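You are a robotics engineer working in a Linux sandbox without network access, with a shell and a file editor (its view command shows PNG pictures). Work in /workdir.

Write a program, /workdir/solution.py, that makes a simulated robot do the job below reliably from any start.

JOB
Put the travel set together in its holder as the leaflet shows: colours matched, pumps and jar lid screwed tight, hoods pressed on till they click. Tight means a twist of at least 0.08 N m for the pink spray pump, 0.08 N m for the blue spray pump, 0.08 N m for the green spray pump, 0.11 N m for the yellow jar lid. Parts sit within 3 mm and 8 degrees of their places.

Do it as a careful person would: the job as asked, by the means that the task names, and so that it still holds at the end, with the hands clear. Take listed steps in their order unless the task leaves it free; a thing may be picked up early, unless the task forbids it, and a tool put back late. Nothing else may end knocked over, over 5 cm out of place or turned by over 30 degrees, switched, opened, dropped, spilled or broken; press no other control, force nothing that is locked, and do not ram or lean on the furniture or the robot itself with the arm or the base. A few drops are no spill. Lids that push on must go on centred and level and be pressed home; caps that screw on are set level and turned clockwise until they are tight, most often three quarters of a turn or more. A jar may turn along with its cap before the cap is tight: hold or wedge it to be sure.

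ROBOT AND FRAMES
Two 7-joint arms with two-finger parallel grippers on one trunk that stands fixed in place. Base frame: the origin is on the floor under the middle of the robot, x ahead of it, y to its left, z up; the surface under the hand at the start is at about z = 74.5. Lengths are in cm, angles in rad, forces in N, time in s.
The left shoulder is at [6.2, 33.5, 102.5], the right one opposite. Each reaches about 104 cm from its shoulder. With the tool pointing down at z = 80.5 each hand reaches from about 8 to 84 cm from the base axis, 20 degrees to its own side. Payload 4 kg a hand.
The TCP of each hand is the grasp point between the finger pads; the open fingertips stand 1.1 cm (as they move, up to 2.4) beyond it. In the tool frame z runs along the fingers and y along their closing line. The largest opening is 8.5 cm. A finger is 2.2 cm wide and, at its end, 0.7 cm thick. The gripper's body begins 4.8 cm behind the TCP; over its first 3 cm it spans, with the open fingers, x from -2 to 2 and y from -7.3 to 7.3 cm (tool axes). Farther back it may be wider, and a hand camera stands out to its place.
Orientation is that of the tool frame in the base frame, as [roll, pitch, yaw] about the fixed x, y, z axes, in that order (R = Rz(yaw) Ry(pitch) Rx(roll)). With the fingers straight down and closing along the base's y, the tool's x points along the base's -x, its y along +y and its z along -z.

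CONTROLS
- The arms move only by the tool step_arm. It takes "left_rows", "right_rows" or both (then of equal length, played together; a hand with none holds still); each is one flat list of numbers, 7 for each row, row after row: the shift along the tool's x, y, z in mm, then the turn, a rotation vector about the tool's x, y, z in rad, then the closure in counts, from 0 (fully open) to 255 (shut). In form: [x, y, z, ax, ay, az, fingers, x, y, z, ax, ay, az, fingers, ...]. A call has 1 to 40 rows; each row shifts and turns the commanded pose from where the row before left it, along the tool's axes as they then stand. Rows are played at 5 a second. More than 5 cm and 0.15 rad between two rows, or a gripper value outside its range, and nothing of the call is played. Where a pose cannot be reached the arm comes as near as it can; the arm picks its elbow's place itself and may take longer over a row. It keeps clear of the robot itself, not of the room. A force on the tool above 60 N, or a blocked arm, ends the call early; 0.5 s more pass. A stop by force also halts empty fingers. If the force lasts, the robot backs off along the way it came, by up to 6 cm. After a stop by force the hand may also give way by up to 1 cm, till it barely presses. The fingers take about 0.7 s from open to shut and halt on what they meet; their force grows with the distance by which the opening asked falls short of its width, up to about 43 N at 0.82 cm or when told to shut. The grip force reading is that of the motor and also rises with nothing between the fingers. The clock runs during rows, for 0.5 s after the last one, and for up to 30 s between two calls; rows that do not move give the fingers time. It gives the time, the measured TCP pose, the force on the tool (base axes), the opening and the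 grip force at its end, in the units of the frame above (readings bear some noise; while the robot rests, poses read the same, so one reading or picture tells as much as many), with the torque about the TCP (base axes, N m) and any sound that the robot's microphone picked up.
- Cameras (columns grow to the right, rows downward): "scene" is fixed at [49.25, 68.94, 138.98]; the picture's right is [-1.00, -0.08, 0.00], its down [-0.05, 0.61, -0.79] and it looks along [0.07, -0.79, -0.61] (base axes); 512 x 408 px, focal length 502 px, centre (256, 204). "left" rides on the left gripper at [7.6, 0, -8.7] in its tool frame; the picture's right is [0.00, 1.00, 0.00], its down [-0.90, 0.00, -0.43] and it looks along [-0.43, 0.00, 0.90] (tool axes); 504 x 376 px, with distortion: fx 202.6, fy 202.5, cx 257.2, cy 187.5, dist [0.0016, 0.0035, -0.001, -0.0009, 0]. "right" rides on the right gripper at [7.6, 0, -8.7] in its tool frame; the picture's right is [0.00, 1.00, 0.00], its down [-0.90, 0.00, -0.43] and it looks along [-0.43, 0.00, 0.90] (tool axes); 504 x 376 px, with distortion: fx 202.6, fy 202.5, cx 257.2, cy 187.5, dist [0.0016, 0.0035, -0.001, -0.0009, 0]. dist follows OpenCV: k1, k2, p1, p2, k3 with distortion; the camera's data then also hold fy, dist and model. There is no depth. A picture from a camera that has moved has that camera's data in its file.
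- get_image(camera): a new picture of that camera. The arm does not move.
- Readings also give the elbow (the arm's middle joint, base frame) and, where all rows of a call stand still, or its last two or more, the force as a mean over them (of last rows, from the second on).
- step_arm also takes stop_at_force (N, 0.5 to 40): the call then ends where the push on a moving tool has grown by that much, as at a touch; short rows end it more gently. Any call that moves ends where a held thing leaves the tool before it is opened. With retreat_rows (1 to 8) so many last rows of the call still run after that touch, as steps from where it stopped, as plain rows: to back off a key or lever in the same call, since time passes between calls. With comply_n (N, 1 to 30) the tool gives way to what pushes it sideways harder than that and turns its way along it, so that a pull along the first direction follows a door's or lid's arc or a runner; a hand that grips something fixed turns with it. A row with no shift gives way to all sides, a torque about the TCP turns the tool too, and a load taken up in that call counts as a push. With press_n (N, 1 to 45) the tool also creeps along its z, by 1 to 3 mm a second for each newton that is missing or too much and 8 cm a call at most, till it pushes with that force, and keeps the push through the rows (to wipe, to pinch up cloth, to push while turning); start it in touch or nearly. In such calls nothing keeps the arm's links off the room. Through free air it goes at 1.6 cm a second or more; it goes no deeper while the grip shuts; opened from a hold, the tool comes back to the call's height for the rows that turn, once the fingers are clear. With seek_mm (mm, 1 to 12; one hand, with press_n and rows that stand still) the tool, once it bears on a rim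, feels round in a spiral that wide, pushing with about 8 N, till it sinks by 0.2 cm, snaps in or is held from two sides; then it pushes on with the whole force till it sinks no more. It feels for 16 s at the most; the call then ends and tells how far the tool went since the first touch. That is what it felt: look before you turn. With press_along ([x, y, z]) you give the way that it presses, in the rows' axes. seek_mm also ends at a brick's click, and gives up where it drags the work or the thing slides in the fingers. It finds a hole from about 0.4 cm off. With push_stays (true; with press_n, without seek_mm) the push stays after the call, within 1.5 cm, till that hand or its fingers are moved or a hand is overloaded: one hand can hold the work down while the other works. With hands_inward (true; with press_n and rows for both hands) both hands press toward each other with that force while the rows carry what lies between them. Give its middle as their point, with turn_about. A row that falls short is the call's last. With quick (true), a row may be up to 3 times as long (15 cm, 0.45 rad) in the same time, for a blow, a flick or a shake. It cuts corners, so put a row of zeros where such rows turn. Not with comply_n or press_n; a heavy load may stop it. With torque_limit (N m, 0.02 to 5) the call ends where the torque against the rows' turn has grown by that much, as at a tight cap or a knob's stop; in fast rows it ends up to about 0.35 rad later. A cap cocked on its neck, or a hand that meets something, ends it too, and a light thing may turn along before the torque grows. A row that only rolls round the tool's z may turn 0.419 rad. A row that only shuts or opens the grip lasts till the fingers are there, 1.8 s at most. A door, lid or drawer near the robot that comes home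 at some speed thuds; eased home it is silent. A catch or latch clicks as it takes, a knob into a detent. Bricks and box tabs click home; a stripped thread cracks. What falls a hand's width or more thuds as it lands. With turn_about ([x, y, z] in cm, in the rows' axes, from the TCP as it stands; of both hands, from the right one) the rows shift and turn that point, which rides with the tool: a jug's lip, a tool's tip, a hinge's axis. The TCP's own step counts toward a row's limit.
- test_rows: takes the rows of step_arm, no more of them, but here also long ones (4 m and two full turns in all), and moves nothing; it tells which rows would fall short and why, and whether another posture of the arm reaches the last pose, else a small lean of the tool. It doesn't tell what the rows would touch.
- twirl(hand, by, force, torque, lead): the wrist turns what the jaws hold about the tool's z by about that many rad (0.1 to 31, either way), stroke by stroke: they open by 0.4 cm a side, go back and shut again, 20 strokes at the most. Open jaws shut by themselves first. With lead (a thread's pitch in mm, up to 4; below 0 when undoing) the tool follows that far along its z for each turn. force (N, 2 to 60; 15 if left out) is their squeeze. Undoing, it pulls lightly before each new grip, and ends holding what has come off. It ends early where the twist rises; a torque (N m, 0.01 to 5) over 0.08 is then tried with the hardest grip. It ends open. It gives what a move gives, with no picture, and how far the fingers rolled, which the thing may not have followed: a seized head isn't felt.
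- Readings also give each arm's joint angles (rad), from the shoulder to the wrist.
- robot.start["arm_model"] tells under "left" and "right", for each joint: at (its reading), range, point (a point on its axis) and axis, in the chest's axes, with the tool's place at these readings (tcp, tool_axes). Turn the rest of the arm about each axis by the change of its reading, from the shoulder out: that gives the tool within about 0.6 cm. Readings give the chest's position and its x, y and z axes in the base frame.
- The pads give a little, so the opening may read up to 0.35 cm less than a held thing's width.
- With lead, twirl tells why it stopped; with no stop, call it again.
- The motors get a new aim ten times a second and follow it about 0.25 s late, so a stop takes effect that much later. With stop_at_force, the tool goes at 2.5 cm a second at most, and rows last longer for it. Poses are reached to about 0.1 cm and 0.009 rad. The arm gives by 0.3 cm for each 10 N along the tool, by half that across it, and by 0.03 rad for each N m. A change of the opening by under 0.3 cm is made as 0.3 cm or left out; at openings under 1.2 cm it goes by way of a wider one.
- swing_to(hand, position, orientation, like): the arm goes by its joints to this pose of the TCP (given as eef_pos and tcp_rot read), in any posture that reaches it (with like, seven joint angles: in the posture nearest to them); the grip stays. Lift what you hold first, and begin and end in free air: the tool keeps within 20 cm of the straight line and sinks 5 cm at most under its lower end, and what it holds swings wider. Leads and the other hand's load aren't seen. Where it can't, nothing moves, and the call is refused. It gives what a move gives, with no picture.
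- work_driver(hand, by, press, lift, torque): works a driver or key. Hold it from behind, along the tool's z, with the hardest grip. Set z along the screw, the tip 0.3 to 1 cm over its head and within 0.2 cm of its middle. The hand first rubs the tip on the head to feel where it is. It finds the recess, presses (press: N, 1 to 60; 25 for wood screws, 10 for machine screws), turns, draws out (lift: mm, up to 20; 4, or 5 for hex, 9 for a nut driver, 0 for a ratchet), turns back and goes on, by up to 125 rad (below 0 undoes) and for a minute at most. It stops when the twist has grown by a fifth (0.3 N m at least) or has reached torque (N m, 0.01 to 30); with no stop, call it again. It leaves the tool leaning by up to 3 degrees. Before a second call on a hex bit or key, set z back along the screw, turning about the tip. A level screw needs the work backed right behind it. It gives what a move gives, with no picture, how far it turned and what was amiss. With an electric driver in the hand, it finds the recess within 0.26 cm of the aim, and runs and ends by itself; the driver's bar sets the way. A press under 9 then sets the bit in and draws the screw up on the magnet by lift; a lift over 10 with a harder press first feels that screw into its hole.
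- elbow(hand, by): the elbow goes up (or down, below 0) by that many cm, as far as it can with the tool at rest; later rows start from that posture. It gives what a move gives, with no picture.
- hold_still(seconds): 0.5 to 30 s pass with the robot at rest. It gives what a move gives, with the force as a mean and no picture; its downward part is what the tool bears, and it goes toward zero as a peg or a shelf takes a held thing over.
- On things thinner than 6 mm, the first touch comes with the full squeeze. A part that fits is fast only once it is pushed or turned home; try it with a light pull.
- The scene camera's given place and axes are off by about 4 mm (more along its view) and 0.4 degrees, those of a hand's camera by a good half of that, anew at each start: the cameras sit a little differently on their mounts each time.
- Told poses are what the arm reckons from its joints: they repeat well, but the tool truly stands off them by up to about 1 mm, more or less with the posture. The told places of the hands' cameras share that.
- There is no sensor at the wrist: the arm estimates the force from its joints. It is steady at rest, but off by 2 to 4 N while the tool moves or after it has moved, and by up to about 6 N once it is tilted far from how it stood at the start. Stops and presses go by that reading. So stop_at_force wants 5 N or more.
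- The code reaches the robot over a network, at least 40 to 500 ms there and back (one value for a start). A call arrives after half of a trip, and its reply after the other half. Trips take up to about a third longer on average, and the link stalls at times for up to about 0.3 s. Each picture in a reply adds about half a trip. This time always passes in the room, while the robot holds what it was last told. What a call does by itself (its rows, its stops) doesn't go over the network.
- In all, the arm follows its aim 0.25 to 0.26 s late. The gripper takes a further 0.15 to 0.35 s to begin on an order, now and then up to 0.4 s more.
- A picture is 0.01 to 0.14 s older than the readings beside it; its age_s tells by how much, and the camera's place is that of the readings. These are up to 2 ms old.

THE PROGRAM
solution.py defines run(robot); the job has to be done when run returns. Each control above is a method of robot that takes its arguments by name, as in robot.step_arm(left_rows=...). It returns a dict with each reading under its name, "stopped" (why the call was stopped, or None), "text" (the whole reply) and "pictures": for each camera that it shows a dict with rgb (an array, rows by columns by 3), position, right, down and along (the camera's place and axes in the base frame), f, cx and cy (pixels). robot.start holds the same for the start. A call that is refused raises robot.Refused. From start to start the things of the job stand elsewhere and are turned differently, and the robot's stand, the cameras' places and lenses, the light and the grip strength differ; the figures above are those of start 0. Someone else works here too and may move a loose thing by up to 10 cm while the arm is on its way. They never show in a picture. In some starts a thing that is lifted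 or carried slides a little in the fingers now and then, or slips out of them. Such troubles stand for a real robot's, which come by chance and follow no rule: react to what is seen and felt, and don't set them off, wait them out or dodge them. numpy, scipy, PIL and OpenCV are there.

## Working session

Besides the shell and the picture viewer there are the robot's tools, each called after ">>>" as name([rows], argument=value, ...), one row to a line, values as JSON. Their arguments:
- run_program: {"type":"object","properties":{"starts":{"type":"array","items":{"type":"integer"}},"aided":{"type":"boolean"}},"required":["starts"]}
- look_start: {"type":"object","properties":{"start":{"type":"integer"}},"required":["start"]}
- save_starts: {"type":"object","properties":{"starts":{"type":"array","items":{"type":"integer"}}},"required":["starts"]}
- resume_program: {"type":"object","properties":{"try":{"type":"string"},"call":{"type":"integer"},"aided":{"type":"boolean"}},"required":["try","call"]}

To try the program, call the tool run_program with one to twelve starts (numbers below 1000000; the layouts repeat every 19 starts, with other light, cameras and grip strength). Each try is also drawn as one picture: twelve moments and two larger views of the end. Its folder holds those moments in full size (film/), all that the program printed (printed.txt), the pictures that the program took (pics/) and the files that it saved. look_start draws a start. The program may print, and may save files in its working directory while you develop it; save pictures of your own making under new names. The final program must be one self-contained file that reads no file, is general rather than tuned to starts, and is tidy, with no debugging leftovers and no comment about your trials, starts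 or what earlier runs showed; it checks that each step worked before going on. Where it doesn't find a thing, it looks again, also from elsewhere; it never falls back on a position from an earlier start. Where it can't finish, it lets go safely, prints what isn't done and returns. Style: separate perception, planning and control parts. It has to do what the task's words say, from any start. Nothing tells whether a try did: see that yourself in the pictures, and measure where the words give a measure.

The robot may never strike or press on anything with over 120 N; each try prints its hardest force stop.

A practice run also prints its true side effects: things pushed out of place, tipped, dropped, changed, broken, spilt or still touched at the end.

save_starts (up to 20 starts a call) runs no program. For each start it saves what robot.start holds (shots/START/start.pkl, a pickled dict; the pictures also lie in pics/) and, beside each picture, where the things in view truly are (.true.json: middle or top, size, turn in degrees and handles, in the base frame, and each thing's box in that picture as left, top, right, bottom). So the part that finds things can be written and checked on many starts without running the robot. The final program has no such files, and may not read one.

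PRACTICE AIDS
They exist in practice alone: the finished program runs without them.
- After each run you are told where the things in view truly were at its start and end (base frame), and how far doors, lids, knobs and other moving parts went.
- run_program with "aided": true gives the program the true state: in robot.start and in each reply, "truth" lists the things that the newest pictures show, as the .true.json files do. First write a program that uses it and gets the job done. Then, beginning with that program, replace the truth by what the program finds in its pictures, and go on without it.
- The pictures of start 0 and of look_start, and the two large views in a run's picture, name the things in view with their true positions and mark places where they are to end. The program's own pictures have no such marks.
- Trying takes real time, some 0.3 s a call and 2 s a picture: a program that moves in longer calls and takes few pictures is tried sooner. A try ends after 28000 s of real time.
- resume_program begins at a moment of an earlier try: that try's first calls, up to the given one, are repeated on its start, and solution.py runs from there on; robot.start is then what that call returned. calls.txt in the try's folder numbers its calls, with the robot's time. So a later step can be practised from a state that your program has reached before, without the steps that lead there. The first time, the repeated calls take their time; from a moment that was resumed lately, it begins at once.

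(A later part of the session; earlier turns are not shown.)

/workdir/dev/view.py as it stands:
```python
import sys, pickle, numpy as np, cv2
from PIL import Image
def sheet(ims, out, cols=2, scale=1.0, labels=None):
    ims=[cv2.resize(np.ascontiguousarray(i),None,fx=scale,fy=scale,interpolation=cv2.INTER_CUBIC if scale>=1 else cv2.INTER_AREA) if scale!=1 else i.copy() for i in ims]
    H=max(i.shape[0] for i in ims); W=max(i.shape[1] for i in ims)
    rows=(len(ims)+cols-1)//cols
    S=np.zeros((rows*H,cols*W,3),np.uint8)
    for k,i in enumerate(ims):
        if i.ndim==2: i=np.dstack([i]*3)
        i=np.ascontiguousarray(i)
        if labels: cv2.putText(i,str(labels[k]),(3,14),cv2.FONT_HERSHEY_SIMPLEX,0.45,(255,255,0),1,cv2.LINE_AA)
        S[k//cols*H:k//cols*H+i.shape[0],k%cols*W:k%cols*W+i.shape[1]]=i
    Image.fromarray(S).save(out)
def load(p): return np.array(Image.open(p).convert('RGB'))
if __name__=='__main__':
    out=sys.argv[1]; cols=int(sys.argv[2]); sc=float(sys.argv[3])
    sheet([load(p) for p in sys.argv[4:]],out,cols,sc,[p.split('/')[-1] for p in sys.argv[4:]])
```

>>> run_program(starts=[0,3], aided=true)

```text
start 0: the program ran to its end; ended at 7328 s after 5354 calls; force stops 0; side effects: none; picture: runs/017_start0/film.png
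truly, at the start (base frame, cm): travel set holder middle [54.0, -9.0, 75.8], turned -96.0 degrees; pink travel bottle middle [44.2, 9.8, 78.7], turned 131.0 degrees; blue travel bottle middle [59.9, 9.9, 79.5], turned 178.0 degrees; green travel bottle middle [53.6, 10.0, 79.5], turned -66.0 degrees; yellow travel jar middle [59.2, 26.9, 77.4], turned 166.0 degrees; pink spray pump middle [41.7, -36.8, 75.8], turned -19.0 degrees; pink pump hood middle [54.1, -29.2, 76.6], turned -121.0 degrees; blue spray pump middle [53.2, -38.8, 76.6], turned -66.0 degrees; blue pump hood middle [50.1, -46.3, 76.6], turned -33.0 degrees; green spray pump middle [42.8, -42.7, 75.8], turned 104.0 degrees; green pump hood middle [46.6, -27.1, 75.7], turned -169.0 degrees; yellow jar lid middle [48.4, 19.9, 75.6], turned 31.0 degrees; pump rack middle [55.6, -38.5, 78.2], turned -83.0 degrees; bottle board middle [59.1, 17.8, 74.9], turned -98.0 degrees
truly, at the end (base frame, cm): travel set holder middle [53.9, -8.8, 75.8], turned -96.0 degrees; pink travel bottle middle [44.2, 9.8, 78.7], turned 131.0 degrees; blue travel bottle middle [59.9, 9.9, 79.5], turned 178.0 degrees; green travel bottle middle [53.6, 10.0, 79.5], turned -66.0 degrees; yellow travel jar middle [53.0, -17.0, 77.1], turned -6.0 degrees; pink spray pump middle [41.7, -36.8, 75.8], turned -19.0 degrees; pink pump hood middle [54.1, -29.2, 76.6], turned -121.0 degrees; blue spray pump middle [53.2, -38.8, 76.6], turned -66.0 degrees; blue pump hood middle [50.1, -46.3, 76.6], turned -33.0 degrees; green spray pump middle [42.8, -42.7, 75.8], turned 104.0 degrees; green pump hood middle [46.6, -27.1, 75.7], turned -169.0 degrees; yellow jar lid middle [48.4, 19.9, 75.6], turned 31.0 degrees; pump rack middle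 [55.6, -38.5, 78.2], turned -83.0 degrees
 at the shoulder); short by 0.4 cm and 0.087 rad; another postur'}
6864.4 #5018     test_rows {'right hand would fall short': 'row 2 (row 2: joint 1 at its end (1 is at the shoulder); short by 1.1 cm and 0.035 rad; another posture of the'}
6864.4 #5019     test_rows {'right hand would fall short': 'row 7, 8, 9, 10, 11, 12, 13, 14, 15, 16, 17, 19, 20 (row 7: joint 6, 7 at its end (1 is at the shoulder); shor'}
6866.2 #5020     SWING [ 47.14  -5.94 107.5 ] tilt 25 yaw 160 [ 2.67 -0.89  1.25  1.52  0.88  1.84  1.54]
6881.3 #5032   !! setback the holder is nowhere to be seen ['_run_module_as_main', '_run_code', '<module>', 'run', 'run', 'assemble', 'inspect_set']
yellow lid: the holder is nowhere to be seen
7103.8 #5188   !! setback the holder is nowhere to be seen ['_run_module_as_main', '_run_code', '<module>', 'run', 'run', 'assemble', 'inspect_set']
yellow lid: the holder is nowhere to be seen
7149.7 #5218     test_rows {'left hand would fall short': 'row 2 (row 2: joint 1 at its end (1 is at the shoulder); short by 3.2 cm and 0.105 rad; another posture of the'}
7149.7 #5219     test_rows {'left hand would fall short': 'row 6, 7, 8, 9, 10, 11, 12, 13, 14, 15, 16, 17, 18, 19, 20 (row 6: joint 6, 7 at its end (1 is at the shoulder'}
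7151.6 #5220     SWING [ 49.07   3.1  107.5 ] tilt 25 yaw -160 [ 2.77 -0.87  1.36  1.42  0.88  1.83  1.58]
7169.3 #5235     test_rows {'right hand would fall short': 'row 20 (row 20: joint 3, 7 at its end (1 is at the shoulder); short by 0.6 cm and 0.209 rad; another posture o'}
7196.0 #5259     test_rows {'left hand would fall short': 'row 20 (row 20: joint 3, 7 at its end (1 is at the shoulder); short by 0.5 cm and 0.209 rad; another posture o'}
7237.4 #5292     test_rows {'right hand would fall short': 'row 2 (row 2: joint 1 at its end (1 is at the shoulder); short by 3.8 cm and 0.122 rad; another posture of the'}
7237.4 #5293     test_rows {'right hand would fall short': 'row 6, 7, 8, 9, 10, 11, 12, 13, 14, 15, 16, 17, 18, 19, 20 (row 6: joint 6, 7 at its end (1 is at the shoulder'}
7239.1 #5294     SWING [ 49.65  -2.55 107.5 ] tilt 25 yaw 160 [ 2.8  -0.9   1.34  1.4   0.92  1.86  1.56]
7320.1 #5352   !! setback the holder is nowhere to be seen ['_run_module_as_main', '_run_code', '<module>', 'run', 'run', 'assemble', 'inspect_set']
yellow lid: the holder is nowhere to be seen
Not done: pink bottle, blue bottle, green bottle, pink pump, blue pump, green pump, pink hood, blue hood, green hood, yellow lid.
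7328.3 #5354 cpu 607

start 3: the program ran to its end; ended at 3304 s after 2265 calls; force stops 0; side effects: tv green hood is still touched; picture: runs/017_start3/film.png
truly, at the start (base frame, cm): travel set holder middle [54.8, 2.8, 75.8], turned 17.0 degrees; pink travel bottle middle [37.1, 33.3, 78.7], turned 33.0 degrees; blue travel bottle middle [62.7, 40.6, 78.7], turned 115.0 degrees; green travel bottle middle [48.8, 19.6, 79.5], turned 93.0 degrees; yellow travel jar middle [53.3, 43.0, 77.1], turned -10.0 degrees; pink spray pump middle [45.7, -28.6, 76.6], turned -4.0 degrees; pink pump hood middle [39.5, -35.2, 76.1], turned -111.0 degrees; blue spray pump middle [44.5, -20.5, 76.6], turned -113.0 degrees; blue pump hood middle [38.1, -20.2, 75.7], turned 84.0 degrees; green spray pump middle [37.3, -40.7, 75.8], turned -164.0 degrees; green pump hood middle [57.2, -37.2, 76.6], turned -49.0 degrees; yellow jar lid middle [59.3, 20.4, 75.8], turned 144.0 degrees; pump rack middle [50.0, -26.9, 78.2], turned -89.0 degrees; bottle board middle [50.8, 29.9, 74.9], turned -88.0 degrees; travel set leaflet middle [87.4, -6.3, 87.8], turned -97.0 degrees
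truly, at the end (base frame, cm): travel set holder middle [55.0, 2.8, 75.8], turned 17.0 degrees; pink travel bottle middle [46.7, 0.3, 79.2], turned 17.0 degrees; blue travel bottle middle [51.9, 1.8, 79.2], turned -163.0 degrees; green travel bottle middle [57.0, 3.3, 79.2], turned -164.0 degrees; yellow travel jar middle [62.9, 5.2, 77.1], turned -73.0 degrees; pink spray pump middle [46.7, 0.3, 80.9], turned 164.0 degrees; pink pump hood middle [46.7, 0.3, 85.1], turned -75.0 degrees; blue spray pump middle [51.9, 1.8, 80.9], turned 95.0 degrees; blue pump hood middle [51.9, 1.8, 85.1], turned -95.0 degrees; green spray pump middle [57.0, 3.3, 80.9], turned -104.0 degrees; green pump hood middle [57.2, -37.1, 105.9], turned -40.0 degrees; yellow jar lid middle [59.4, 20.4, 75.8], turned 144.0 degrees; pump rack middle [50.0, -26.9, 78.2], turned -89.0 degrees; teal face towel middle [71.6, -53.9, 76.5], its own corners [[77.7, -63.8, 75.9], [64.8, -54.0, 74.8], [64.3, -55.2, 78.6], [81.9, -44.8, 74.8]], 32% lying open; bottle board middle [50.8, 29.9, 74.9], turned -88.0 degrees
le "solution.py", line 1781, in travel
    hand.swing(hand.kinematics.drawn_in(high[1], 35, 70))
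    ~~~~~~~~~~^^^^^^^^^^^^^^^^^^^^^^^^^^^^^^^^^^^^^^^^^^^
  File "solution.py", line 2159, in g
    r = f(self, *a, **k)
  File "solution.py", line 1705, in swing
    self.call("swing_to", hand=self.side, position=pose.p.tolist(), like=joints.tolist(),
    ~~~~~~~~~^^^^^^^^^^^^^^^^^^^^^^^^^^^^^^^^^^^^^^^^^^^^^^^^^^^^^^^^^^^^^^^^^^^^^^^^^^^^
              orientation=Rotation.from_matrix(pose.R).as_euler("xyz").tolist())
              ^^^^^^^^^^^^^^^^^^^^^^^^^^^^^^^^^^^^^^^^^^^^^^^^^^^^^^^^^^^^^^^^^^
  File "solution.py", line 1646, in call
    raise Setback(f"{control} was refused: {refusal}") from refusal
<run_path>.Setback: swing_to was refused: it found no way there; nothing moved

During handling of the above exception, another exception occurred:

Traceback (most recent call last):
  File "solution.py", line 2216, in run
    try: _run(_Spy(robot))
         ~~~~^^^^^^^^^^^^^
  File "solution.py", line 2134, in run
    stage()
    ~~~~~^^
  File "solution.py", line 2118, in assemble
    self.advance(part, 0.6 * (attempts[part] - 1))
    ~~~~~~~~~~~~^^^^^^^^^^^^^^^^^^^^^^^^^^^^^^^^^^
  File "solution.py", line 2159, in g
    r = f(self, *a, **k)
  File "solution.py", line 2086, in advance
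    self.bring(part, spread)
    ~~~~~~~~~~^^^^^^^^^^^^^^
  File "solution.py", line 2053, in bring
    return self.deliver(transfer.hand, part, spread)
           ~~~~~~~~~~~~^^^^^^^^^^^^^^^^^^^^^^^^^^^^^
  File "solution.py", line 2066, in deliver
    self.inspect_set(part)
    ~~~~~~~~~~~~~~~~^^^^^^
  File "solution.py", line 2159, in g
    r = f(self, *a, **k)
  File "solution.py", line 2019, in inspect_set
    scene.track_set(views)
    ~~~~~~~~~~~~~~~^^^^^^^
  File "solution.py", line 1098, in track_set
    rating, pose = self.polish(whole, pose, views)
                   ~~~~~~~~~~~^^^^^^^^^^^^^^^^^^^^
  File "solution.py", line 986, in polish
    rating, settled = self.rate(thing, pose, views), self.settled(thing, pose)
                      ~~~~~~~~~^^^^^^^^^^^^^^^^^^^^
  File "solution.py", line 919, in rate
    coloured, plain, _ = edge_support(thing.model, pose, views, self.bodies(thing))
                         ~~~~~~~~~~~~^^^^^^^^^^^^^^^^^^^^^^^^^^^^^^^^^^^^^^^^^^^^^^
  File "solution.py", line 687, in edge_support
    support = np.concatenate([outline.support() for outline in outlines])
ValueError: need at least one array to concatenate

3303.9 #2265 cpu 207
```

```bash
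cd /workdir && cut -c1-230 runs/017_start0/printed.txt | head -50
```

```text
  90.0 #60     test_rows {'left hand would fall short': 'row 2 (row 2: joint 1 at its end (1 is at the shoulder); short by 1.2 cm and 0.035 rad; another posture of the'}
  90.0 #61     test_rows {'left hand would fall short': 'row 6, 7, 8, 9, 10, 11, 12, 13, 14, 15, 16, 19, 20 (row 6: joint 6, 7 at its end (1 is at the shoulder); short'}
  91.8 #62     SWING [ 49.64   5.8  107.5 ] tilt 25 yaw -160 [ 2.68 -0.84  1.39  1.44  0.85  1.79  1.66]
 129.1 #86     test_rows {'right hand would fall short': 'row 2 (row 2: joint 1 at its end (1 is at the shoulder); short by 4.1 cm and 0.14 rad; another posture of the '}
 129.1 #87     test_rows {'right hand would fall short': 'row 6, 7, 8, 9, 10, 11, 12, 13, 14, 15, 16, 17, 18, 19, 20 (row 6: joint 6, 7 at its end (1 is at the shoulder'}
 130.9 #88     SWING [ 49.64  -2.2  107.5 ] tilt 25 yaw 160 [ 2.8  -0.87  1.38  1.39  0.89  1.83  1.58]
 153.9 #103     test_rows {'left hand would fall short': 'row 19, 20 (row 19: joint 3, 7 at its end (1 is at the shoulder); short by 0.1 cm and 0.052 rad; another postu'}
 194.9 #136     test_rows {'right hand would fall short': 'row 2 (row 2: joint 1 at its end (1 is at the shoulder); short by 5.4 cm and 0.192 rad; another posture of the'}
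 194.9 #137     test_rows {'right hand would fall short': 'row 6, 7, 8, 9, 10, 11, 12, 13, 14, 15, 16, 17, 18, 19, 20 (row 6: joint 1, 6, 7 at its end (1 is at the shoul'}
 196.9 #138     SWING [ 48.76  -0.36 107.5 ] tilt 25 yaw 160 [ 2.84 -0.84  1.42  1.4   0.86  1.8   1.56]
 244.2 #176 stock leaflet ['holder', 'pink bottle', 'blue bottle', 'green bottle', 'yellow jar', 'pink pump', 'green pump', 'pink hood', 'blue hood'] [(array([0., 0., 0.]), array([0., 0., 0.])), (array([0., 0., 0.]), array([0., 0.
 320.9 #208     test_rows {'left hand would fall short': 'row 2 (row 2: joint 1 at its end (1 is at the shoulder); short by 0.4 cm and 0.017 rad; another posture of the'}
 320.9 #209     test_rows {'left hand would fall short': 'row 7, 8, 9, 10, 11, 12, 13, 14, 15, 16, 17, 20 (row 7: joint 6, 7 at its end (1 is at the shoulder); short by'}
 322.9 #210     SWING [ 47.78   6.95 107.5 ] tilt 25 yaw -160 [ 2.62 -0.83  1.33  1.51  0.83  1.79  1.62]
 386.1 #254   set err [-2  0  0] tilt 0/0 pink bottle LOOSE UNFAST 
 386.1 #254 == pink bottle 0.0
 419.8 #280     test_rows {'right hand would fall short': 'row 19, 20 (row 19: joint 3, 7 at its end (1 is at the shoulder); short by 0.1 cm and 0.052 rad; another postu'}
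 439.5 #301   !! setback the pink bottle is nowhere to be seen ['run', 'run', 'assemble', 'advance', 'bring', 'locate']
pink bottle: the pink bottle is nowhere to be seen
 490.8 #331     test_rows {'left hand would fall short': 'row 2 (row 2: joint 1 at its end (1 is at the shoulder); short by 5.7 cm and 0.192 rad; another posture of the'}
 490.8 #332     test_rows {'left hand would fall short': 'row 7, 8, 9, 10, 11, 12, 13, 14, 15, 16, 17, 18, 19, 20 (row 7: joint 1, 6, 7 at its end (1 is at the shoulder'}
 492.7 #333     SWING [ 49.27   0.2  107.5 ] tilt 25 yaw -160 [ 2.87 -0.58  1.88  1.37  0.55  1.58  1.85]
 510.8 #348     test_rows {'right hand would fall short': 'row 19, 20 (row 19: joint 3, 7 at its end (1 is at the shoulder); short by 0.2 cm and 0.087 rad; another postu'}
 538.3 #372     test_rows {'left hand would fall short': 'row 20 (row 20: joint 1, 3, 7 at its end (1 is at the shoulder); short by 0.3 cm and 0.105 rad; another postur'}
 653.3 #462   !! setback the holder is nowhere to be seen ['_run_module_as_main', '_run_code', '<module>', 'run', 'run', 'assemble', 'inspect_set']
blue bottle: the holder is nowhere to be seen
 751.6 #535   set err [-2 -3  0] tilt 0/0 green bottle LOOSE UNFAST 
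 751.6 #535 == green bottle 0.0
 785.9 #561     test_rows {'right hand would fall short': 'row 19, 20 (row 19: joint 3, 7 at its end (1 is at the shoulder); short by 0.2 cm and 0.087 rad; another postu'}
 805.3 #582   !! setback the green bottle is nowhere to be seen ['run', 'run', 'assemble', 'advance', 'bring', 'locate']
green bottle: the green bottle is nowhere to be seen
 997.1 #704     test_rows {'left hand would fall short': 'row 2 (row 2: joint 1 at its end (1 is at the shoulder); short by 1.2 cm and 0.035 rad; another posture of the'}
 997.1 #705     test_rows {'left hand would fall short': 'row 7, 8, 9, 10, 11, 12, 13, 14, 15, 16, 17, 19, 20 (row 7: joint 6, 7 at its end (1 is at the shoulder); shor'}
 998.8 #706     SWING [ 48.33   5.7  107.5 ] tilt 25 yaw -160 [ 2.68 -0.86  1.33  1.48  0.86  1.81  1.59]
1044.5 #741   !! setback the holder is nowhere to be seen ['_run_module_as_main', '_run_code', '<module>', 'run', 'run', 'assemble', 'inspect_set']
pink bottle: the holder is nowhere to be seen
1071.7 #762     test_rows {'left hand would fall short': 'row 20 (row 20: joint 3, 7 at its end (1 is at the shoulder); short by 0.8 cm and 0.314 rad; another posture o'}
1094.3 #786     test_rows {'right hand would fall short': 'row 20 (row 20: joint 1, 3, 7 at its end (1 is at the shoulder); short by 0.2 cm and 0.07 rad; another posture'}
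1187.8 #862   !! setback the holder is nowhere to be seen ['_run_module_as_main', '_run_code', '<module>', 'run', 'run', 'assemble', 'inspect_set']
blue bottle: the holder is nowhere to be seen
1400.4 #1018   !! setback the holder is nowhere to be seen ['_run_module_as_main', '_run_code', '<module>', 'run', 'run', 'assemble', 'inspect_set']
green bottle: the holder is nowhere to be seen
1447.8 #1051     test_rows {'left hand would fall short': 'row 5 (row 5: joint 1 at its end (1 is at the shoulder); short by 1.2 cm and 0.192 rad; another posture of the'}
1447.8 #1052     test_rows {'left hand would fall short': 'row 6, 7, 8, 9, 10, 11, 12, 13, 14, 15, 16 (row 6: joint 1, 7 at its end (1 is at the shoulder); short by 0.4 '}
1449.7 #1053     SWING [ 57.7    7.87 107.5 ] tilt 0 yaw -90 [ 3.05 -0.78  1.51  1.53  1.22  1.75  1.36]
1473.4 #1068     test_rows {'right hand would fall short': 'row 1, 2 (row 1: joint 1, 7 at its end (1 is at the shoulder); short by 3.6 cm and 0.14 rad; another posture o'}
1473.4 #1069     test_rows {'right hand would fall short': 'row 1, 2, 3, 4, 5, 6, 7, 8, 9, 10, 11 (row 1: joint 7 at its end (1 is at the shoulder); short by 0.5 cm and 0'}
1475.7 #1070     SWING [ 43.7  -38.13 107.5 ] tilt 0 yaw -180 [3.   0.08 2.94 1.93 0.02 0.85 3.05]
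1531.1 #1100     test_rows {'left hand would fall short': 'row 20 (row 20: joint 1, 3, 7 at its end (1 is at the shoulder); short by 0.2 cm and 0.07 rad; another posture'}
1572.2 #1133     test_rows {'right hand would fall short': 'row 2 (row 2: joint 1 at its end (1 is at the shoulder); short by 1.7 cm and 0.052 rad; another posture of the'}
```

```bash
cd /workdir && grep -v "test_rows" runs/017_start3/printed.txt | cut -c1-200 | head -130
```

```text
 108.5 #74 stock leaflet [] [(array([-0.06, -0.13,  0.29]), array([ 0.09, -0.01, -0.19])), (array([-0.35,  0.01, -0.15]), array([0.16, 0.05, 0.07]))] cpu 39
 108.5 #74 == pink bottle 0.0
 148.5 #83   located [37.11 33.24 80.  ] [0. 0. 1.] err [ 0 -1  0] tilt 0/0
 148.5 #83   plan ('left', np.float64(3.2), 'w3.2+1.9', 'tilt 0 yaw 32', '')
 154.1 #86     drift pink bottle (array([0.03, 0.21, 0.05]), array([ 0., -0.,  0.])) err [0 0 0] tilt 0/0
 157.4 #88     drift pink bottle (array([0.23, 0.1 , 0.27]), array([-0. , -0. ,  0.1])) err [0 0 0] tilt 0/0
 161.8 #91     in hand (array([ 0.15,  0.24, -1.05]), np.float64(-0.7)) pred err [0 0 0] tilt 0/0 fit err [ 1 -1  1] tilt 1/0
 164.2 #93     in hand (array([ 0.48,  0.4 , -1.45]), np.float64(-1.1)) pred err [0 0 1] tilt 0/0 fit err [1 0 2] tilt 1/0
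 167.5 #96     in hand (array([ 0.18,  0.15, -1.34]), np.float64(-0.9)) pred err [0 0 0] tilt 0/0 fit err [1 0 1] tilt 1/0
 167.5 #96     drift holder (array([-0.01,  0.27, -0.12]), array([-0. , -0. ,  0.1])) err [-1 -1  0] tilt 0/0
 172.8 #98     in hand (array([ 0.27,  0.24, -1.07]), np.float64(-0.8)) pred err [0 0 0] tilt 0/0 fit err [ 0 -1  1] tilt 1/0
 172.8 #98     drift holder (array([0.13, 0.21, 0.06]), array([-0., -0.,  0.])) err [-1 -1  0] tilt 0/0
 172.8 #98     feel tilt 0 yaw 17
 181.0 #103     touch True left [0.04 0.02 0.72] F [-1.7, 0.2, -0.6]
 194.0 #114   set err [-1  0  0] tilt 0/0 pink bottle seated fast err [0 0 0] tilt 0/0
 194.0 #114 == blue bottle 0.0
 204.3 #123   located [62.68 40.58 80.  ] [-0. -0.  1.] err [0 0 0] tilt 0/0
 204.3 #123   plan ('left', np.float64(3.0), 'w3.2+1.9', 'tilt 0 yaw -65', '')
 209.8 #126     drift blue bottle (array([ 0.03, -0.17,  0.04]), array([0. , 0. , 0.2])) err [0 0 0] tilt 0/0
 213.1 #128     drift blue bottle (array([ 0.07, -0.2 ,  0.1 ]), array([0., 0., 0.])) err [0 0 0] tilt 0/0
 220.8 #134     in hand (array([ 0.19,  0.05, -0.8 ]), np.float64(-1.1)) pred err [0 0 0] tilt 0/0 fit err [ 0 -1  1] tilt 1/0
 223.1 #136     in hand (array([ 0.35,  0.13, -0.88]), np.float64(-0.7)) pred err [ 0 -1  0] tilt 0/0 fit err [ 0 -1  1] tilt 1/0
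 227.2 #139     in hand (array([ 0.25, -0.02, -1.24]), np.float64(-0.7)) pred err [0 0 0] tilt 0/1 fit err [0 0 1] tilt 0/1
 227.2 #139     drift holder (array([-0.32, -0.19, -0.08]), array([-0.,  0., -0.])) err [-1  0  0] tilt 0/0
 232.5 #141     in hand (array([-0.07,  0.34, -1.04]), np.float64(-0.7)) pred err [ 0 -1  0] tilt 0/0 fit err [ 0 -1  1] tilt 1/0
 232.5 #141     drift holder (array([-0.24, -0.43,  0.28]), array([ 0.1,  0.1, -0. ])) err [-1 -1  0] tilt 0/0
 232.5 #141     feel tilt 0 yaw 17
 240.9 #146     touch True left [-0.03 -0.02  0.7 ] F [-0.5, 1.0, 0.9]
 253.8 #157   set err [-1 -1  0] tilt 0/0 blue bottle seated fast err [0 0 0] tilt 0/0
 253.8 #157 == green bottle 0.0
 263.3 #166   located [48.73 19.54 80.8 ] [0. 0. 1.] err [-1 -1  0] tilt 0/0
 263.3 #166   plan ('left', np.float64(3.0), 'w3.2+1.9', 'tilt 0 yaw 93', '')
 266.8 #169     drift green bottle (array([ 0.01,  0.28, -0.02]), array([-0. , -0. ,  0.2])) err [-1  0  0] tilt 0/0
 269.9 #171     drift green bottle (array([-0.02,  0.24,  0.05]), array([-0.1, -0. , -0. ])) err [-1  0  0] tilt 0/0
 277.5 #177     in hand (array([ 0.07, -0.19, -1.06]), np.float64(-1.1)) pred err [0 0 0] tilt 0/0 fit err [-1  0  1] tilt 1/0
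 279.9 #179     in hand (array([ 0.37,  0.08, -0.84]), np.float64(-1.1)) pred err [ 0 -1  1] tilt 0/0 fit err [1 0 1] tilt 1/0
 287.9 #182     in hand (array([ 0.57, -0.18, -1.05]), np.float64(-0.9)) pred err [0 0 0] tilt 0/0 fit err [-1 -1  1] tilt 1/0
 287.9 #182     drift holder (array([-0.13, -0.24, -0.01]), array([0. , 0. , 0.1])) err [-1 -1  0] tilt 0/0
 293.2 #184     in hand (array([ 0.2 , -0.3 , -0.65]), np.float64(-0.8)) pred err [0 0 0] tilt 0/0 fit err [-1  0  1] tilt 1/0
 293.2 #184     drift holder (array([-0.25, -0.34,  0.24]), array([0.1, 0. , 0.1])) err [-1 -1  0] tilt 0/0
 293.2 #184     feel tilt 0 yaw -163
 301.9 #189     touch True left [0.03 0.01 0.68] F [-1.3, 0.1, -1.1]
 314.1 #200     seated? blue bottle px 467 share 0.71 [-1.89 -0.54  0.03] tilt 1.4
 314.1 #200     seated? green bottle px 633 share 0.77 [-0.63 -0.4   0.17] tilt 0.3
 314.1 #200   set err [-1 -1  0] tilt 0/0 green bottle seated fast err [-1  0  0] tilt 0/0
 314.1 #200 == yellow jar 0.0
 325.7 #209   located [53.25 43.   77.45] [-0.    0.2   0.98] err [-1 -1  0] tilt 12/12
 325.7 #209   plan ('left', np.float64(4.4), 'w4.0+1.9', 'tilt 12 yaw 80', '')
 330.9 #212     drift yellow jar (array([0., 0., 0.]), array([0., 0., 0.])) err [-1 -1  0] tilt 12/12
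 335.2 #214     drift yellow jar (array([ 0.03, -0.08,  0.08]), array([-0. ,  0. , -0.3])) err [ 0 -1  0] tilt 12/12
 343.3 #220     in hand (array([-0.17, -0.03, -0.53]), np.float64(-1.8)) pred err [ 0 -1  0] tilt 12/13 fit err [ 0 -1  1] tilt 13/13
 345.7 #222     in hand (array([-0.4 ,  0.2 , -0.31]), np.float64(-1.9)) pred err [0 0 1] tilt 12/13 fit err [0 0 2] tilt 13/13
 349.9 #225     in hand (array([ 0.15, -0.03, -0.63]), np.float64(-1.5)) pred err [0 0 0] tilt 0/1 fit err [0 0 1] tilt 1/1
 349.9 #225     drift holder (array([ 0.34, -0.13, -0.26]), array([-0. , -0. ,  0.1])) err [-1 -1  0] tilt 0/0
 355.9 #227     in hand (array([ 0.2 , -0.02, -0.69]), np.float64(-1.4)) pred err [ 0 -1  0] tilt 0/1 fit err [ 0 -1  1] tilt 2/1
 355.9 #227     drift holder (array([ 0.28, -0.16,  0.08]), array([ 0. , -0.1,  0.1])) err [-1 -1  0] tilt 0/0
 355.9 #227     feel tilt 0 yaw 17
 364.2 #232     touch True left [-0.07  0.01  0.76] F [0.2, 0.4, -0.5]
 377.6 #243   set err [-1 -1  0] tilt 0/0 yellow jar seated fast err [-1  0  1] tilt 0/0
 377.6 #243 == pink pump 0.0
 391.2 #254   located [ 45.88 -26.38  76.57] [ 0.07  1.   -0.  ] err [0 0 0] tilt 90/90
 391.2 #254   plan ('right', np.float64(5.1), 'w2.5+1.9', 'tilt 15 yaw -94', 'RELAY')
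 399.4 #257     drift pink pump (array([ 0.2 , -0.39, -0.07]), array([-0. ,  0. , -0.1])) err [0 0 0] tilt 90/90
 404.2 #259     drift pink pump (array([ 0.04, -0.35, -0.27]), array([ 0. , -0. , -0.2])) err [ 0  0 -1] tilt 90/90
 412.0 #265     in hand (array([-0.84, -0.04,  1.35]), np.float64(-1.4)) pred err [ 0  0 -1] tilt 90/90 fit err [ 0  0 -2] tilt 89/90
 414.2 #267     in hand (array([-0.31,  0.23,  1.33]), np.float64(-1.3)) pred err [-1  0  0] tilt 90/90 fit err [-1  0 -1] tilt 89/90
 418.2 #270     in hand (array([-1.38,  0.25,  0.73]), np.float64(-1.1)) pred err [0 0 0] tilt 90/90 fit err [-1  0 -1] tilt 89/90
 426.7 #272     touch True left [-0.03 -0.04  0.46] F [1.2, 0.3, -0.4]
 439.5 #283   located [53.63 -9.11 75.77] [-1.    0.01 -0.  ] err [0 0 0] tilt 90/90
 439.5 #283   plan ('right', np.float64(6.4), 'w2.5+1.9', 'tilt 30 yaw -1', '')
 445.0 #286     drift pink pump (array([-0.49,  0.39, -0.08]), array([0. , 0. , 0.2])) err [-1  0  0] tilt 90/90
 450.1 #288     drift pink pump (array([-0.38,  0.21, -0.25]), array([0. , 0. , 0.3])) err [-1  0 -1] tilt 90/90
 458.2 #294     in hand (array([-0.86,  0.76,  0.88]), np.float64(-0.3)) pred err [-1  0 -1] tilt 90/90 fit err [-1 -1 -2] tilt 90/90
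 460.9 #296     in hand (array([-3.88,  0.54,  5.35]), np.float64(-0.4)) pred err [0 0 0] tilt 90/90 fit err [-1 -1 -7] tilt 90/90
 466.0 #299     in hand (array([-0.15, -0.26,  0.38]), np.float64(-1.9)) pred err [-3  6  2] tilt 0/1 fit err [-3  7  2] tilt 2/1
 466.0 #299     drift holder (array([ 0.21, -0.19, -0.26]), array([-0. ,  0.1,  0.3])) err [-1 -1  0] tilt 0/0
 468.8 #301     in hand (array([ 0.61, -0.04, -0.13]), np.float64(-0.2)) pred err [-3  7  1] tilt 0/1 fit err [-3  7  1] tilt 0/1
 468.8 #301     drift holder (array([ 0.36,  0.03, -0.57]), array([ 0. , -0. ,  0.1])) err [-1 -1 -1] tilt 0/0
 468.8 #301     feel tilt 59 yaw -69
 475.6 #306     touch True left [-0.03  0.06  7.74] F [0.9, 0.7, -0.1]
 483.0 #312     touch True left [-0.02  0.04  7.69] F [0.6, 1.3, -1.0]
 490.2 #318     touch True left [ 0.03 -0.03  7.72] F [0.3, -0.7, -0.6]
 497.5 #324     touch True left [ 0.03 -0.03  7.76] F [0.2, 0.0, -1.1]
 505.7 #330     touch True left [-0.    0.    6.56] F [0.3, -0.3, -1.7]
 513.0 #336     touch True left [ 0.05 -0.05  6.55] F [0.9, 0.5, -1.6]
 520.3 #342     touch True left [0.06 0.05 6.55] F [0.6, 0.2, 0.6]
 527.7 #348     touch True left [ 0.05 -0.08  6.54] F [1.0, 0.1, 0.1]
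 535.0 #354     touch True left [0.07 0.03 6.52] F [-0.5, -0.4, -1.1]
 542.3 #360     touch True left [ 0.08 -0.04  6.53] F [1.5, -0.4, -1.3]
 549.6 #366     touch True left [ 0.08 -0.05  6.57] F [1.3, -0.4, -0.7]
 556.8 #372     touch True left [ 0.02 -0.01  6.56] F [0.4, -1.7, -0.2]
 564.0 #378     touch True left [0.02 0.   6.53] F [0.2, -0.1, 0.4]
 571.3 #384     touch True left [ 0.01 -0.04  6.53] F [1.6, 0.5, -1.2]
 578.5 #390     touch True left [0.03 0.04 6.53] F [0.5, 0.6, -0.1]
 585.9 #396     touch True left [ 0.09 -0.05  6.54] F [1.3, -0.8, 0.1]
 590.9 #400     touch True left [0.03 0.   6.53] F [0.9, 0.2, 0.0]
 592.0 #401   !! setback the pink pump did not go in ['assemble', 'advance', 'bring', 'deliver', 'insert', 'feel_in']
the pink pump did not go in; looking again
 605.0 #410     seated? green bottle px 171 share 0.66 [-0.8  -0.61  0.47] tilt 0.5
 605.0 #410     seated? yellow jar px 83 share 0.86 [-1.21 -0.76  1.33] tilt 0.8
 605.0 #410   set err [-1 -1  0] tilt 0/0 pink pump LOOSE UNFAST 
 612.6 #413     in hand (array([-7.39, -0.24,  4.61]), np.float64(-3.9)) pred err [-4  8 -1] tilt 0/6 fit err [-7 15  3] tilt 4/6
 620.9 #416     in hand (array([ 1.12, -0.7 ,  0.04]), np.float64(1.2)) pred err [ 14 -10   3] tilt 0/10 fit err [ 13 -10   2] tilt 1/10
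 620.9 #416     drift holder (array([-0.29,  0.95, -0.34]), array([-0.2, -0.2, -0.2])) err [-1  0  0] tilt 0/0
 623.8 #418     in hand (array([ 1.06, -0.85, -0.18]), np.float64(1.4)) pred err [ 13 -10   2] tilt 0/10 fit err [ 12 -10   1] tilt 1/10
 623.8 #418     drift holder (array([-0.03,  0.59, -0.58]), array([-0.3, -0.3, -0.1])) err [-1  0 -1] tilt 0/0
 623.8 #418     feel tilt 56 yaw 144
 634.5 #423     touch True left [-0.1   0.1   2.01] F [-0.6, -1.3, -1.4]
 641.7 #429     touch True left [-0.02  0.07  2.04] F [-0.4, 1.5, -0.2]
 649.2 #435     touch True left [-0.06  0.06  1.97] F [-0.1, 1.5, -2.0]
 657.9 #442     touch True left [0.06 0.07 1.94] F [0.1, 0.7, -1.9]
 665.2 #448     touch True left [-0.    0.08  1.98] F [-0.8, 1.5, -0.9]
 672.5 #454     touch True left [-0.06  0.04  2.02] F [0.2, 0.4, 0.3]
 679.7 #460     touch True left [0.02 0.04 2.06] F [-0.8, 1.0, -0.9]
 687.0 #466     touch True left [0.03 0.05 2.06] F [0.2, -0.2, -1.4]
 694.3 #472     touch True left [-0.04  0.08  1.97] F [0.2, 0.8, -1.1]
 701.6 #478     touch True left [-0.05  0.07  1.94] F [-0.1, 0.5, -2.0]
 709.0 #484     touch True left [0.03 0.09 1.92] F [1.0, -0.1, -2.5]
 716.4 #490     touch True left [-0.08  0.04  1.9 ] F [-0.3, 1.3, -0.2]
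 723.6 #496     touch True left [0.03 0.11 1.95] F [-0.9, 0.3, -2.3]
 730.9 #502     touch True left [0.   0.1  2.03] F [-0.3, 0.4, -1.5]
 738.9 #508     touch True left [0.01 0.07 2.11] F [-1.5, 0.4, -0.7]
 746.2 #514     touch True left [0.01 0.02 2.12] F [-0.5, 1.9, -2.6]
 753.5 #520     touch True left [-0.04  0.06  2.04] F [-0.4, 0.4, -0.7]
 754.6 #521   !! setback the pink pump did not go in ['assemble', 'advance', 'bring', 'deliver', 'insert', 'feel_in']
the pink pump did not go in; looking again
 769.0 #530     seated? pink bottle px 99 share 0.90 [ 3.3  -0.18  0.64] tilt 3.5
 769.0 #530     seated? blue bottle px 126 share 1.00 [-2.5  -0.44 -0.44] tilt 1.3
 769.0 #530     seated? green bottle px 163 share 0.76 [-1.06 -0.79  0.09] tilt 0.3
 769.0 #530     seated? yellow jar px 99 share 0.73 [-1.1  -0.78  0.48] tilt 0.6
```

```bash
cd /workdir && grep -v "test_rows" runs/017_start3/printed.txt | tail -n +131 | grep -v "touch True left.*[1-9]\.[0-9][0-9]*\] F" | grep -v "drift\|seated?" | cut -c1-170 | head -150
```

```text
 769.0 #530   set err [-1  0  0] tilt 0/0 pink pump LOOSE UNFAST 
 777.4 #533     in hand (array([ 1.2 , -0.61, -0.04]), np.float64(1.6)) pred err [16 -3  2] tilt 0/10 fit err [15 -3  1] tilt 2/10
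 780.2 #535     in hand (array([ 1.14, -0.72,  0.1 ]), np.float64(1.0)) pred err [17 -3  2] tilt 0/10 fit err [16 -4  1] tilt 1/10
 780.2 #535     feel tilt 56 yaw 170
 909.9 #638   !! setback the pink pump did not go in ['assemble', 'advance', 'bring', 'deliver', 'insert', 'feel_in']
pink pump: the pink pump did not go in
 916.4 #641     in hand (array([ 0.48,  0.4 , -0.09]), np.float64(1.5)) pred err [ -3   0 -17] tilt 90/100 fit err [ -2   0 -17] tilt 92/100
 923.4 #642     touch False left [ 0.15 -0.01  0.09] F [1.0, -1.0, -1.7]
 935.5 #653   set err [0 0 0] tilt 0/0 blue pump LOOSE UNFAST err [ 0 -1  0] tilt 90/90
 935.5 #653 == blue pump 0.0
 946.0 #662   located [ 46.55 -21.47  76.57] [ 0.92 -0.39 -0.  ] err [ 0 -1  0] tilt 90/90
 946.0 #662   plan ('right', np.float64(4.1), 'w2.5+1.9', 'tilt 15 yaw 157', 'RELAY')
 968.6 #673     in hand (array([-0.72, -0.36,  1.87]), np.float64(-2.7)) pred err [0 0 0] tilt 90/90 fit err [ 0 -1 -2] tilt 87/90
 971.0 #675     in hand (array([-0.72, -0.59,  0.5 ]), np.float64(0.8)) pred err [ 0  0 -2] tilt 87/90 fit err [ 1 -1 -3] tilt 88/90
 976.5 #678     in hand (array([-0.64,  0.9 ,  0.54]), np.float64(-0.1)) pred err [-1  0 -2] tilt 90/93 fit err [-1 -1 -2] tilt 90/93
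 984.5 #680     touch True left [-0.08 -0.18  0.41] F [1.7, 0.4, -0.6]
1001.9 #693   located [47.77 24.7  76.67] [-1.    0.01 -0.04] err [0 0 2] tilt 92/90
1001.9 #693   plan ('right', np.float64(7.2), 'w2.5+1.9', 'tilt 32 yaw -1', '')
1025.9 #706     in hand (array([-5.  ,  0.36,  7.78]), np.float64(-1.0)) pred err [0 0 1] tilt 92/90 fit err [-1 -1 -8] tilt 91/90
1028.3 #708     in hand (array([-0.08,  0.79,  0.76]), np.float64(-1.4)) pred err [-2  0 -8] tilt 91/90 fit err [-1 -1 -8] tilt 89/90
1033.6 #711     in hand (array([-0.7 ,  0.01,  0.15]), np.float64(-2.8)) pred err [-2  7  1] tilt 0/1 fit err [-3  8  2] tilt 3/1
1036.4 #713     in hand (array([-0.9 ,  0.16,  0.06]), np.float64(-2.9)) pred err [-3  7  0] tilt 0/1 fit err [-3  8  1] tilt 3/1
1036.4 #713     feel tilt 56 yaw -69
1092.0 #754     touch True left [ 0.11 -0.03  1.8 ] F [0.8, -0.5, -0.8]
1114.2 #772     touch True left [ 0.03 -0.08  1.8 ] F [1.0, 0.0, -0.8]
1157.9 #808     touch True left [ 0.02 -0.06  1.9 ] F [3.8, -2.7, -0.4]
1172.6 #820     touch True left [ 0.05 -0.03  1.8 ] F [1.4, -1.8, 0.7]
1203.1 #845   !! setback the blue pump did not go in ['assemble', 'advance', 'bring', 'deliver', 'insert', 'feel_in']
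the blue pump did not go in; looking again
1216.8 #854   set err [-1  0  0] tilt 0/0 blue pump LOOSE UNFAST 
1216.8 #854   !! setback the blue pump cannot be put there as it is held ['run', 'assemble', 'advance', 'bring', 'deliver', 'insert', 'bring_over']
the blue pump cannot be put there as it is held; looking again
1230.0 #863   set err [0 0 0] tilt 0/0 blue pump LOOSE UNFAST 
1230.0 #863   !! setback the blue pump cannot be put there as it is held ['run', 'assemble', 'advance', 'bring', 'deliver', 'insert', 'bring_over']
blue pump: the blue pump cannot be put there as it is held
1235.1 #866     in hand (array([0.23, 0.42, 0.67]), np.float64(-1.9)) pred err [ -1  -1 -12] tilt 90/101 fit err [  0  -1 -12] tilt 88/101
1241.8 #867     touch False left [ 0.15 -0.22 -0.14] F [2.1, -1.0, -1.6]
1258.4 #880   set err [0 0 0] tilt 0/0 green pump LOOSE UNFAST err [ 0 -1  0] tilt 90/90
1258.4 #880 == green pump 0.0
1275.2 #891   located [ 36.68 -38.62  75.77] [-0.29  0.96 -0.  ] err [ 0 -1  0] tilt 90/90
1275.2 #891   plan None
1275.2 #891   !! setback no grip takes the green pump to its place ['_run_code', '<module>', 'run', 'run', 'assemble', 'advance', 'bring']
green pump: no grip takes the green pump to its place
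1286.8 #900   set err [0 0 0] tilt 0/0 pink pump LOOSE UNFAST err [0 0 0] tilt 90/90
1286.8 #900 == pink pump 0.6
1297.2 #909   located [54.37 -8.85 75.77] [-1.   -0.01 -0.  ] err [0 0 0] tilt 90/90
1297.2 #909   plan ('right', np.float64(6.6), 'w2.5+1.9', 'tilt 30 yaw 0', '')
1314.9 #920     in hand (array([-0.29,  0.71,  1.19]), np.float64(0.0)) pred err [-1  0 -1] tilt 90/90 fit err [ 0 -1 -2] tilt 90/90
1317.9 #922     in hand (array([-0.33,  0.88,  0.66]), np.float64(0.3)) pred err [-1  1  0] tilt 90/90 fit err [-1  0 -1] tilt 90/90
1324.0 #925     in hand (array([ 0.7 , -0.41,  0.87]), np.float64(0.7)) pred err [0 0 1] tilt 0/0 fit err [ 0 -1  0] tilt 1/0
1326.8 #927     in hand (array([-0.21, -0.43,  1.59]), np.float64(-0.2)) pred err [0 0 1] tilt 0/0 fit err [ 1 -1  0] tilt 0/0
1326.8 #927     feel tilt 60 yaw 147
1338.5 #932     touch True left [ 0.05 -0.03  0.85] F [0.4, 0.0, -3.0]
1361.5 #945     twist 150 False z 84.95 gap 2.5 T -0.17
1381.1 #953     twist 150 False z 84.99 gap 2.53 T -0.16
1401.0 #961     twist 150 False z 84.87 gap 2.53 T -0.2
1420.7 #969     twist 150 False z 84.87 gap 2.5 T -0.09
1439.9 #977     twist 123 True z 84.97 gap 2.53 T 0.01
1453.0 #985     twist 3 True z 85.00 gap 2.53 T -0.01
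1469.4 #1000   set err [0 0 0] tilt 0/0 pink pump seated fast err [ 0 -1  0] tilt 0/0
1469.4 #1000 == blue pump 0.6
1484.5 #1011   located [48.16 24.75 76.57] [-1. -0. -0.] err [0 0 0] tilt 90/90
1484.5 #1011   plan ('left', np.float64(8.1), 'w2.5+1.9', 'tilt 30 yaw 0', '')
1503.1 #1022     in hand (array([0.24, 0.41, 0.05]), np.float64(2.1)) pred err [-1  0 -1] tilt 90/90 fit err [ 0 -1 -1] tilt 92/90
1505.5 #1024     in hand (array([-6.34,  0.38,  8.9 ]), np.float64(0.8)) pred err [0 0 0] tilt 90/90 fit err [ -1   0 -11] tilt 91/90
1511.1 #1027     in hand (array([-0.95,  0.28,  0.26]), np.float64(-3.3)) pred err [  0 -12   2] tilt 1/1 fit err [  0 -12   2] tilt 3/1
1513.1 #1030     in hand (array([-0.37,  0.23, -0.11]), np.float64(-1.1)) pred err [  4 -11   2] tilt 0/2 fit err [  4 -11   2] tilt 1/2
1515.9 #1032     in hand (array([-0.27, -0.21, -0.29]), np.float64(-0.8)) pred err [  3 -12   2] tilt 0/3 fit err [  3 -12   2] tilt 1/3
1515.9 #1032     feel tilt 57 yaw 108
1555.7 #1061     touch True left [-0.04  0.01  1.8 ] F [-1.8, 3.8, 0.2]
1563.1 #1067     touch True left [0.   0.04 1.7 ] F [-1.6, 2.0, -1.1]
1606.8 #1103     touch True left [0.02 0.05 1.7 ] F [-2.0, 3.4, -1.6]
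1643.1 #1133     touch True left [-0.    0.01  1.8 ] F [-1.5, 3.7, -1.1]
1666.0 #1152   !! setback the blue pump did not go in ['assemble', 'advance', 'bring', 'deliver', 'insert', 'feel_in']
the blue pump did not go in; looking again
1683.9 #1161   set err [-1  0  0] tilt 0/0 blue pump LOOSE UNFAST 
1688.0 #1164     in hand (array([-0.25, -0.16, -2.02]), np.float64(3.7)) pred err [  0 -14   0] tilt 0/8 fit err [  0 -12   1] tilt 4/8
1688.0 #1164   !! setback the blue pump cannot be put there as it is held ['run', 'assemble', 'advance', 'bring', 'deliver', 'insert', 'bring_over']
the blue pump cannot be put there as it is held; looking again
1703.3 #1173   set err [-1  0  0] tilt 0/0 blue pump LOOSE UNFAST 
1703.3 #1173   !! setback the blue pump cannot be put there as it is held ['run', 'assemble', 'advance', 'bring', 'deliver', 'insert', 'bring_over']
blue pump: the blue pump cannot be put there as it is held
1709.4 #1176     in hand (array([ 0.89,  0.37, -0.49]), np.float64(1.8)) pred err [ -3  -2 -12] tilt 90/95 fit err [ -2  -2 -11] tilt 92/95
1716.5 #1177     touch False left [ 0.05 -0.05 -0.05] F [-0.8, 3.0, 0.5]
1729.2 #1188   set err [-1 -1  0] tilt 0/0 yellow jar LOOSE UNFAST 
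1729.2 #1188 == yellow jar 0.6
1799.2 #1251   !! setback the yellow jar is nowhere to be seen ['run', 'run', 'assemble', 'advance', 'bring', 'locate']
yellow jar: the yellow jar is nowhere to be seen
1818.0 #1262   set err [-1 -1  0] tilt 0/0 yellow jar LOOSE UNFAST 
1818.0 #1262 == yellow jar 1.2
1829.0 #1271   located [62.7   5.13 77.54] [0.02 0.   1.  ] err [-1 -1  1] tilt 1/0
1842.1 #1280   set err [-2 -1  0] tilt 0/0 yellow jar seated fast err [-1 -1  1] tilt 0/0
1842.1 #1280 == green pump 0.6
1857.7 #1291   located [ 36.65 -38.61  75.77] [-0.29  0.96 -0.  ] err [0 0 0] tilt 90/90
1857.7 #1291   plan ('right', np.float64(7.7), 'w2.5+0.7', 'tilt 0 yaw -73', 'RELAY')
1878.0 #1302     in hand (array([-0.24,  0.27,  1.39]), np.float64(-1.8)) pred err [ 0  0 -1] tilt 90/90 fit err [ 0  0 -2] tilt 88/90
1880.3 #1304     in hand (array([-0.26,  0.4 ,  1.36]), np.float64(-1.6)) pred err [ 0 -1  0] tilt 90/90 fit err [-1 -1 -2] tilt 88/90
1885.1 #1307     in hand (array([-0.87,  1.03,  1.46]), np.float64(-2.1)) pred err [0 0 0] tilt 90/90 fit err [ 0  0 -2] tilt 88/90
1886.6 #1309     in hand (array([-0.82,  0.75,  0.9 ]), np.float64(-0.7)) pred err [-1  1 -2] tilt 88/90 fit err [-1  0 -3] tilt 88/90
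1895.9 #1312     touch True left [-0.   -0.05  0.38] F [1.6, -1.5, -0.5]
1912.8 #1325   located [47.84 25.19 76.57] [-1.    0.01 -0.  ] err [0 0 0] tilt 90/90
1912.8 #1325   plan ('right', np.float64(7.6), 'w2.5+1.9', 'tilt 30 yaw -0', '')
1923.9 #1330     SWING [ 46.09  23.67 107.5 ] tilt 30 yaw -0 [ 0.16 -0.03  0.81  1.79  0.03  1.37 -2.49]
1923.9 #1331   !! setback swing_to was refused: it found no way there; nothing moved ['advance', 'bring', 'pick', 'go', 'travel', 'swing', 'call']
green pump: swing_to was refused: it found no way there; nothing moved
1934.8 #1340   set err [-1  0  0] tilt 0/0 pink pump seated UNFAST err [ 0 -1  1] tilt 0/0
1934.8 #1340 == pink pump 1.2
1950.2 #1351     twist 10 True z 84.92 gap 2.56 T -0.18
1960.4 #1359     twist 3 True z 85.05 gap 2.53 T -0.2
1977.3 #1374   set err [-1  0  0] tilt 0/0 pink pump seated fast err [0 0 0] tilt 0/0
1977.3 #1374 == blue pump 1.2
1988.2 #1383   located [56.16 -8.89 75.77] [-1.   -0.01 -0.  ] err [ 0 -1  0] tilt 90/90
1988.2 #1383   plan ('left', np.float64(7.6), 'w2.5+1.9', 'tilt 30 yaw 0', '')
2013.2 #1396     in hand (array([-3.87,  0.37,  6.04]), np.float64(-0.2)) pred err [-1  0 -1] tilt 90/90 fit err [-1  0 -8] tilt 90/90
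2015.7 #1398     in hand (array([-0.21,  0.55,  0.17]), np.float64(-0.6)) pred err [-1  0 -8] tilt 90/90 fit err [-1  0 -8] tilt 89/90
2020.9 #1401     in hand (array([-0.42, -0.12, -0.38]), np.float64(0.2)) pred err [ 2 -7  2] tilt 0/0 fit err [ 2 -7  2] tilt 0/0
2023.8 #1403     in hand (array([-0.7 , -0.08, -0.7 ]), np.float64(0.4)) pred err [ 2 -7  1] tilt 0/0 fit err [ 2 -6  2] tilt 0/0
2023.8 #1403     feel tilt 60 yaw 108
2046.7 #1420     touch True left [-0.01  0.01  6.4 ] F [-2.4, 3.6, -0.6]
2065.9 #1433     touch True left [0.01 0.05 1.7 ] F [-3.2, 4.8, -0.1]
2087.8 #1451     touch True left [0.04 0.02 1.7 ] F [-3.4, 3.9, -0.9]
2131.8 #1487     touch True left [0.05 0.04 1.7 ] F [-2.4, 3.6, -0.2]
2191.4 #1536   !! setback the blue pump did not go in ['assemble', 'advance', 'bring', 'deliver', 'insert', 'feel_in']
the blue pump did not go in; looking again
2208.6 #1545   set err [-1 -1  0] tilt 0/0 blue pump LOOSE UNFAST 
2212.4 #1548     in hand (array([-4.12,  0.2 ,  1.48]), np.float64(3.3)) pred err [  3 -12   0] tilt 0/13 fit err [  4 -15   3] tilt 3/13
2212.4 #1548   !! setback the blue pump cannot be put there as it is held ['run', 'assemble', 'advance', 'bring', 'deliver', 'insert', 'bring_over']
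the blue pump cannot be put there as it is held; looking again
2225.2 #1557   set err [-1 -1  0] tilt 0/0 blue pump LOOSE UNFAST 
2225.2 #1557   !! setback the blue pump cannot be put there as it is held ['run', 'assemble', 'advance', 'bring', 'deliver', 'insert', 'bring_over']
blue pump: the blue pump cannot be put there as it is held
2231.9 #1560     in hand (array([0.89, 0.23, 0.69]), np.float64(0.1)) pred err [ -4   0 -16] tilt 91/101 fit err [ -3   0 -16] tilt 91/101
2238.8 #1561     touch False left [0.02 0.08 0.05] F [-2.8, 2.3, -1.6]
2255.8 #1573   set err [-1 -1  0] tilt 0/0 yellow jar LOOSE UNFAST 
2255.8 #1573 == yellow jar 1.7999999999999998
2267.5 #1582   located [62.74  5.09 77.55] [0.   0.02 1.  ] err [-1  0  1] tilt 1/0
2280.9 #1591   set err [-2 -1  0] tilt 0/0 yellow jar seated fast err [-1  0  1] tilt 0/0
2280.9 #1591 == green pump 1.2
2290.2 #1600   located [47.83 25.19 76.57] [-1.  0. -0.] err [0 0 0] tilt 90/90
2290.2 #1600   plan ('right', np.float64(7.6), 'w2.5+1.9', 'tilt 30 yaw 180', '')
2315.5 #1613     in hand (array([-0.06, -0.39,  0.39]), np.float64(1.3)) pred err [ 0 -1  0] tilt 90/90 fit err [ 0 -1 -1] tilt 89/90
2318.6 #1615     in hand (array([-0.01, -0.47,  0.4 ]), np.float64(1.4)) pred err [0 0 0] tilt 90/90 fit err [ 0  0 -1] tilt 89/90
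2324.2 #1618     in hand (array([-1.  , -0.51, -0.04]), np.float64(1.5)) pred err [-1  0  0] tilt 0/1 fit err [-1  0 -1] tilt 2/1
2327.0 #1620     in hand (array([-0.63, -0.61,  0.25]), np.float64(1.7)) pred err [0 0 1] tilt 0/1 fit err [-1  0  0] tilt 2/1
2327.0 #1620     feel tilt 60 yaw 124
2338.6 #1625     touch True left [ 0.02 -0.    0.78] F [2.0, 0.0, 0.5]
2362.3 #1638     twist 150 False z 84.97 gap 2.53 T -0.09
2383.2 #1646     twist 150 False z 84.97 gap 2.53 T -0.14
2403.6 #1654     twist 150 False z 84.96 gap 2.53 T -0.22
2423.4 #1662     twist 150 False z 84.92 gap 2.53 T -0.21
```

```bash
cd /workdir && ls runs/017_start0/pics/*.png | head -16 | tr '\n' ' ' && python dev/view.py tmp/a.png 4 0.75 $(ls runs/017_start0/pics/*.png | sort -t/ -k4 -n | head -16)
```

```text
runs/017_start0/pics/000_left.png runs/017_start0/pics/000_right.png runs/017_start0/pics/000_scene.png runs/017_start0/pics/009_left.png runs/017_start0/pics/013_left.png runs/017_start0/pics/017_left.png runs/017_start0/pics/020_left.png runs/017_start0/pics/023_left.png runs/017_start0/pics/027_left.png runs/017_start0/pics/030_left.png runs/017_start0/pics/037_right.png runs/017_start0/pics/041_right.png runs/017_start0/pics/045_right.png runs/017_start0/pics/048_right.png runs/017_start0/pics/051_right.png runs/017_start0/pics/055_right.png 
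```

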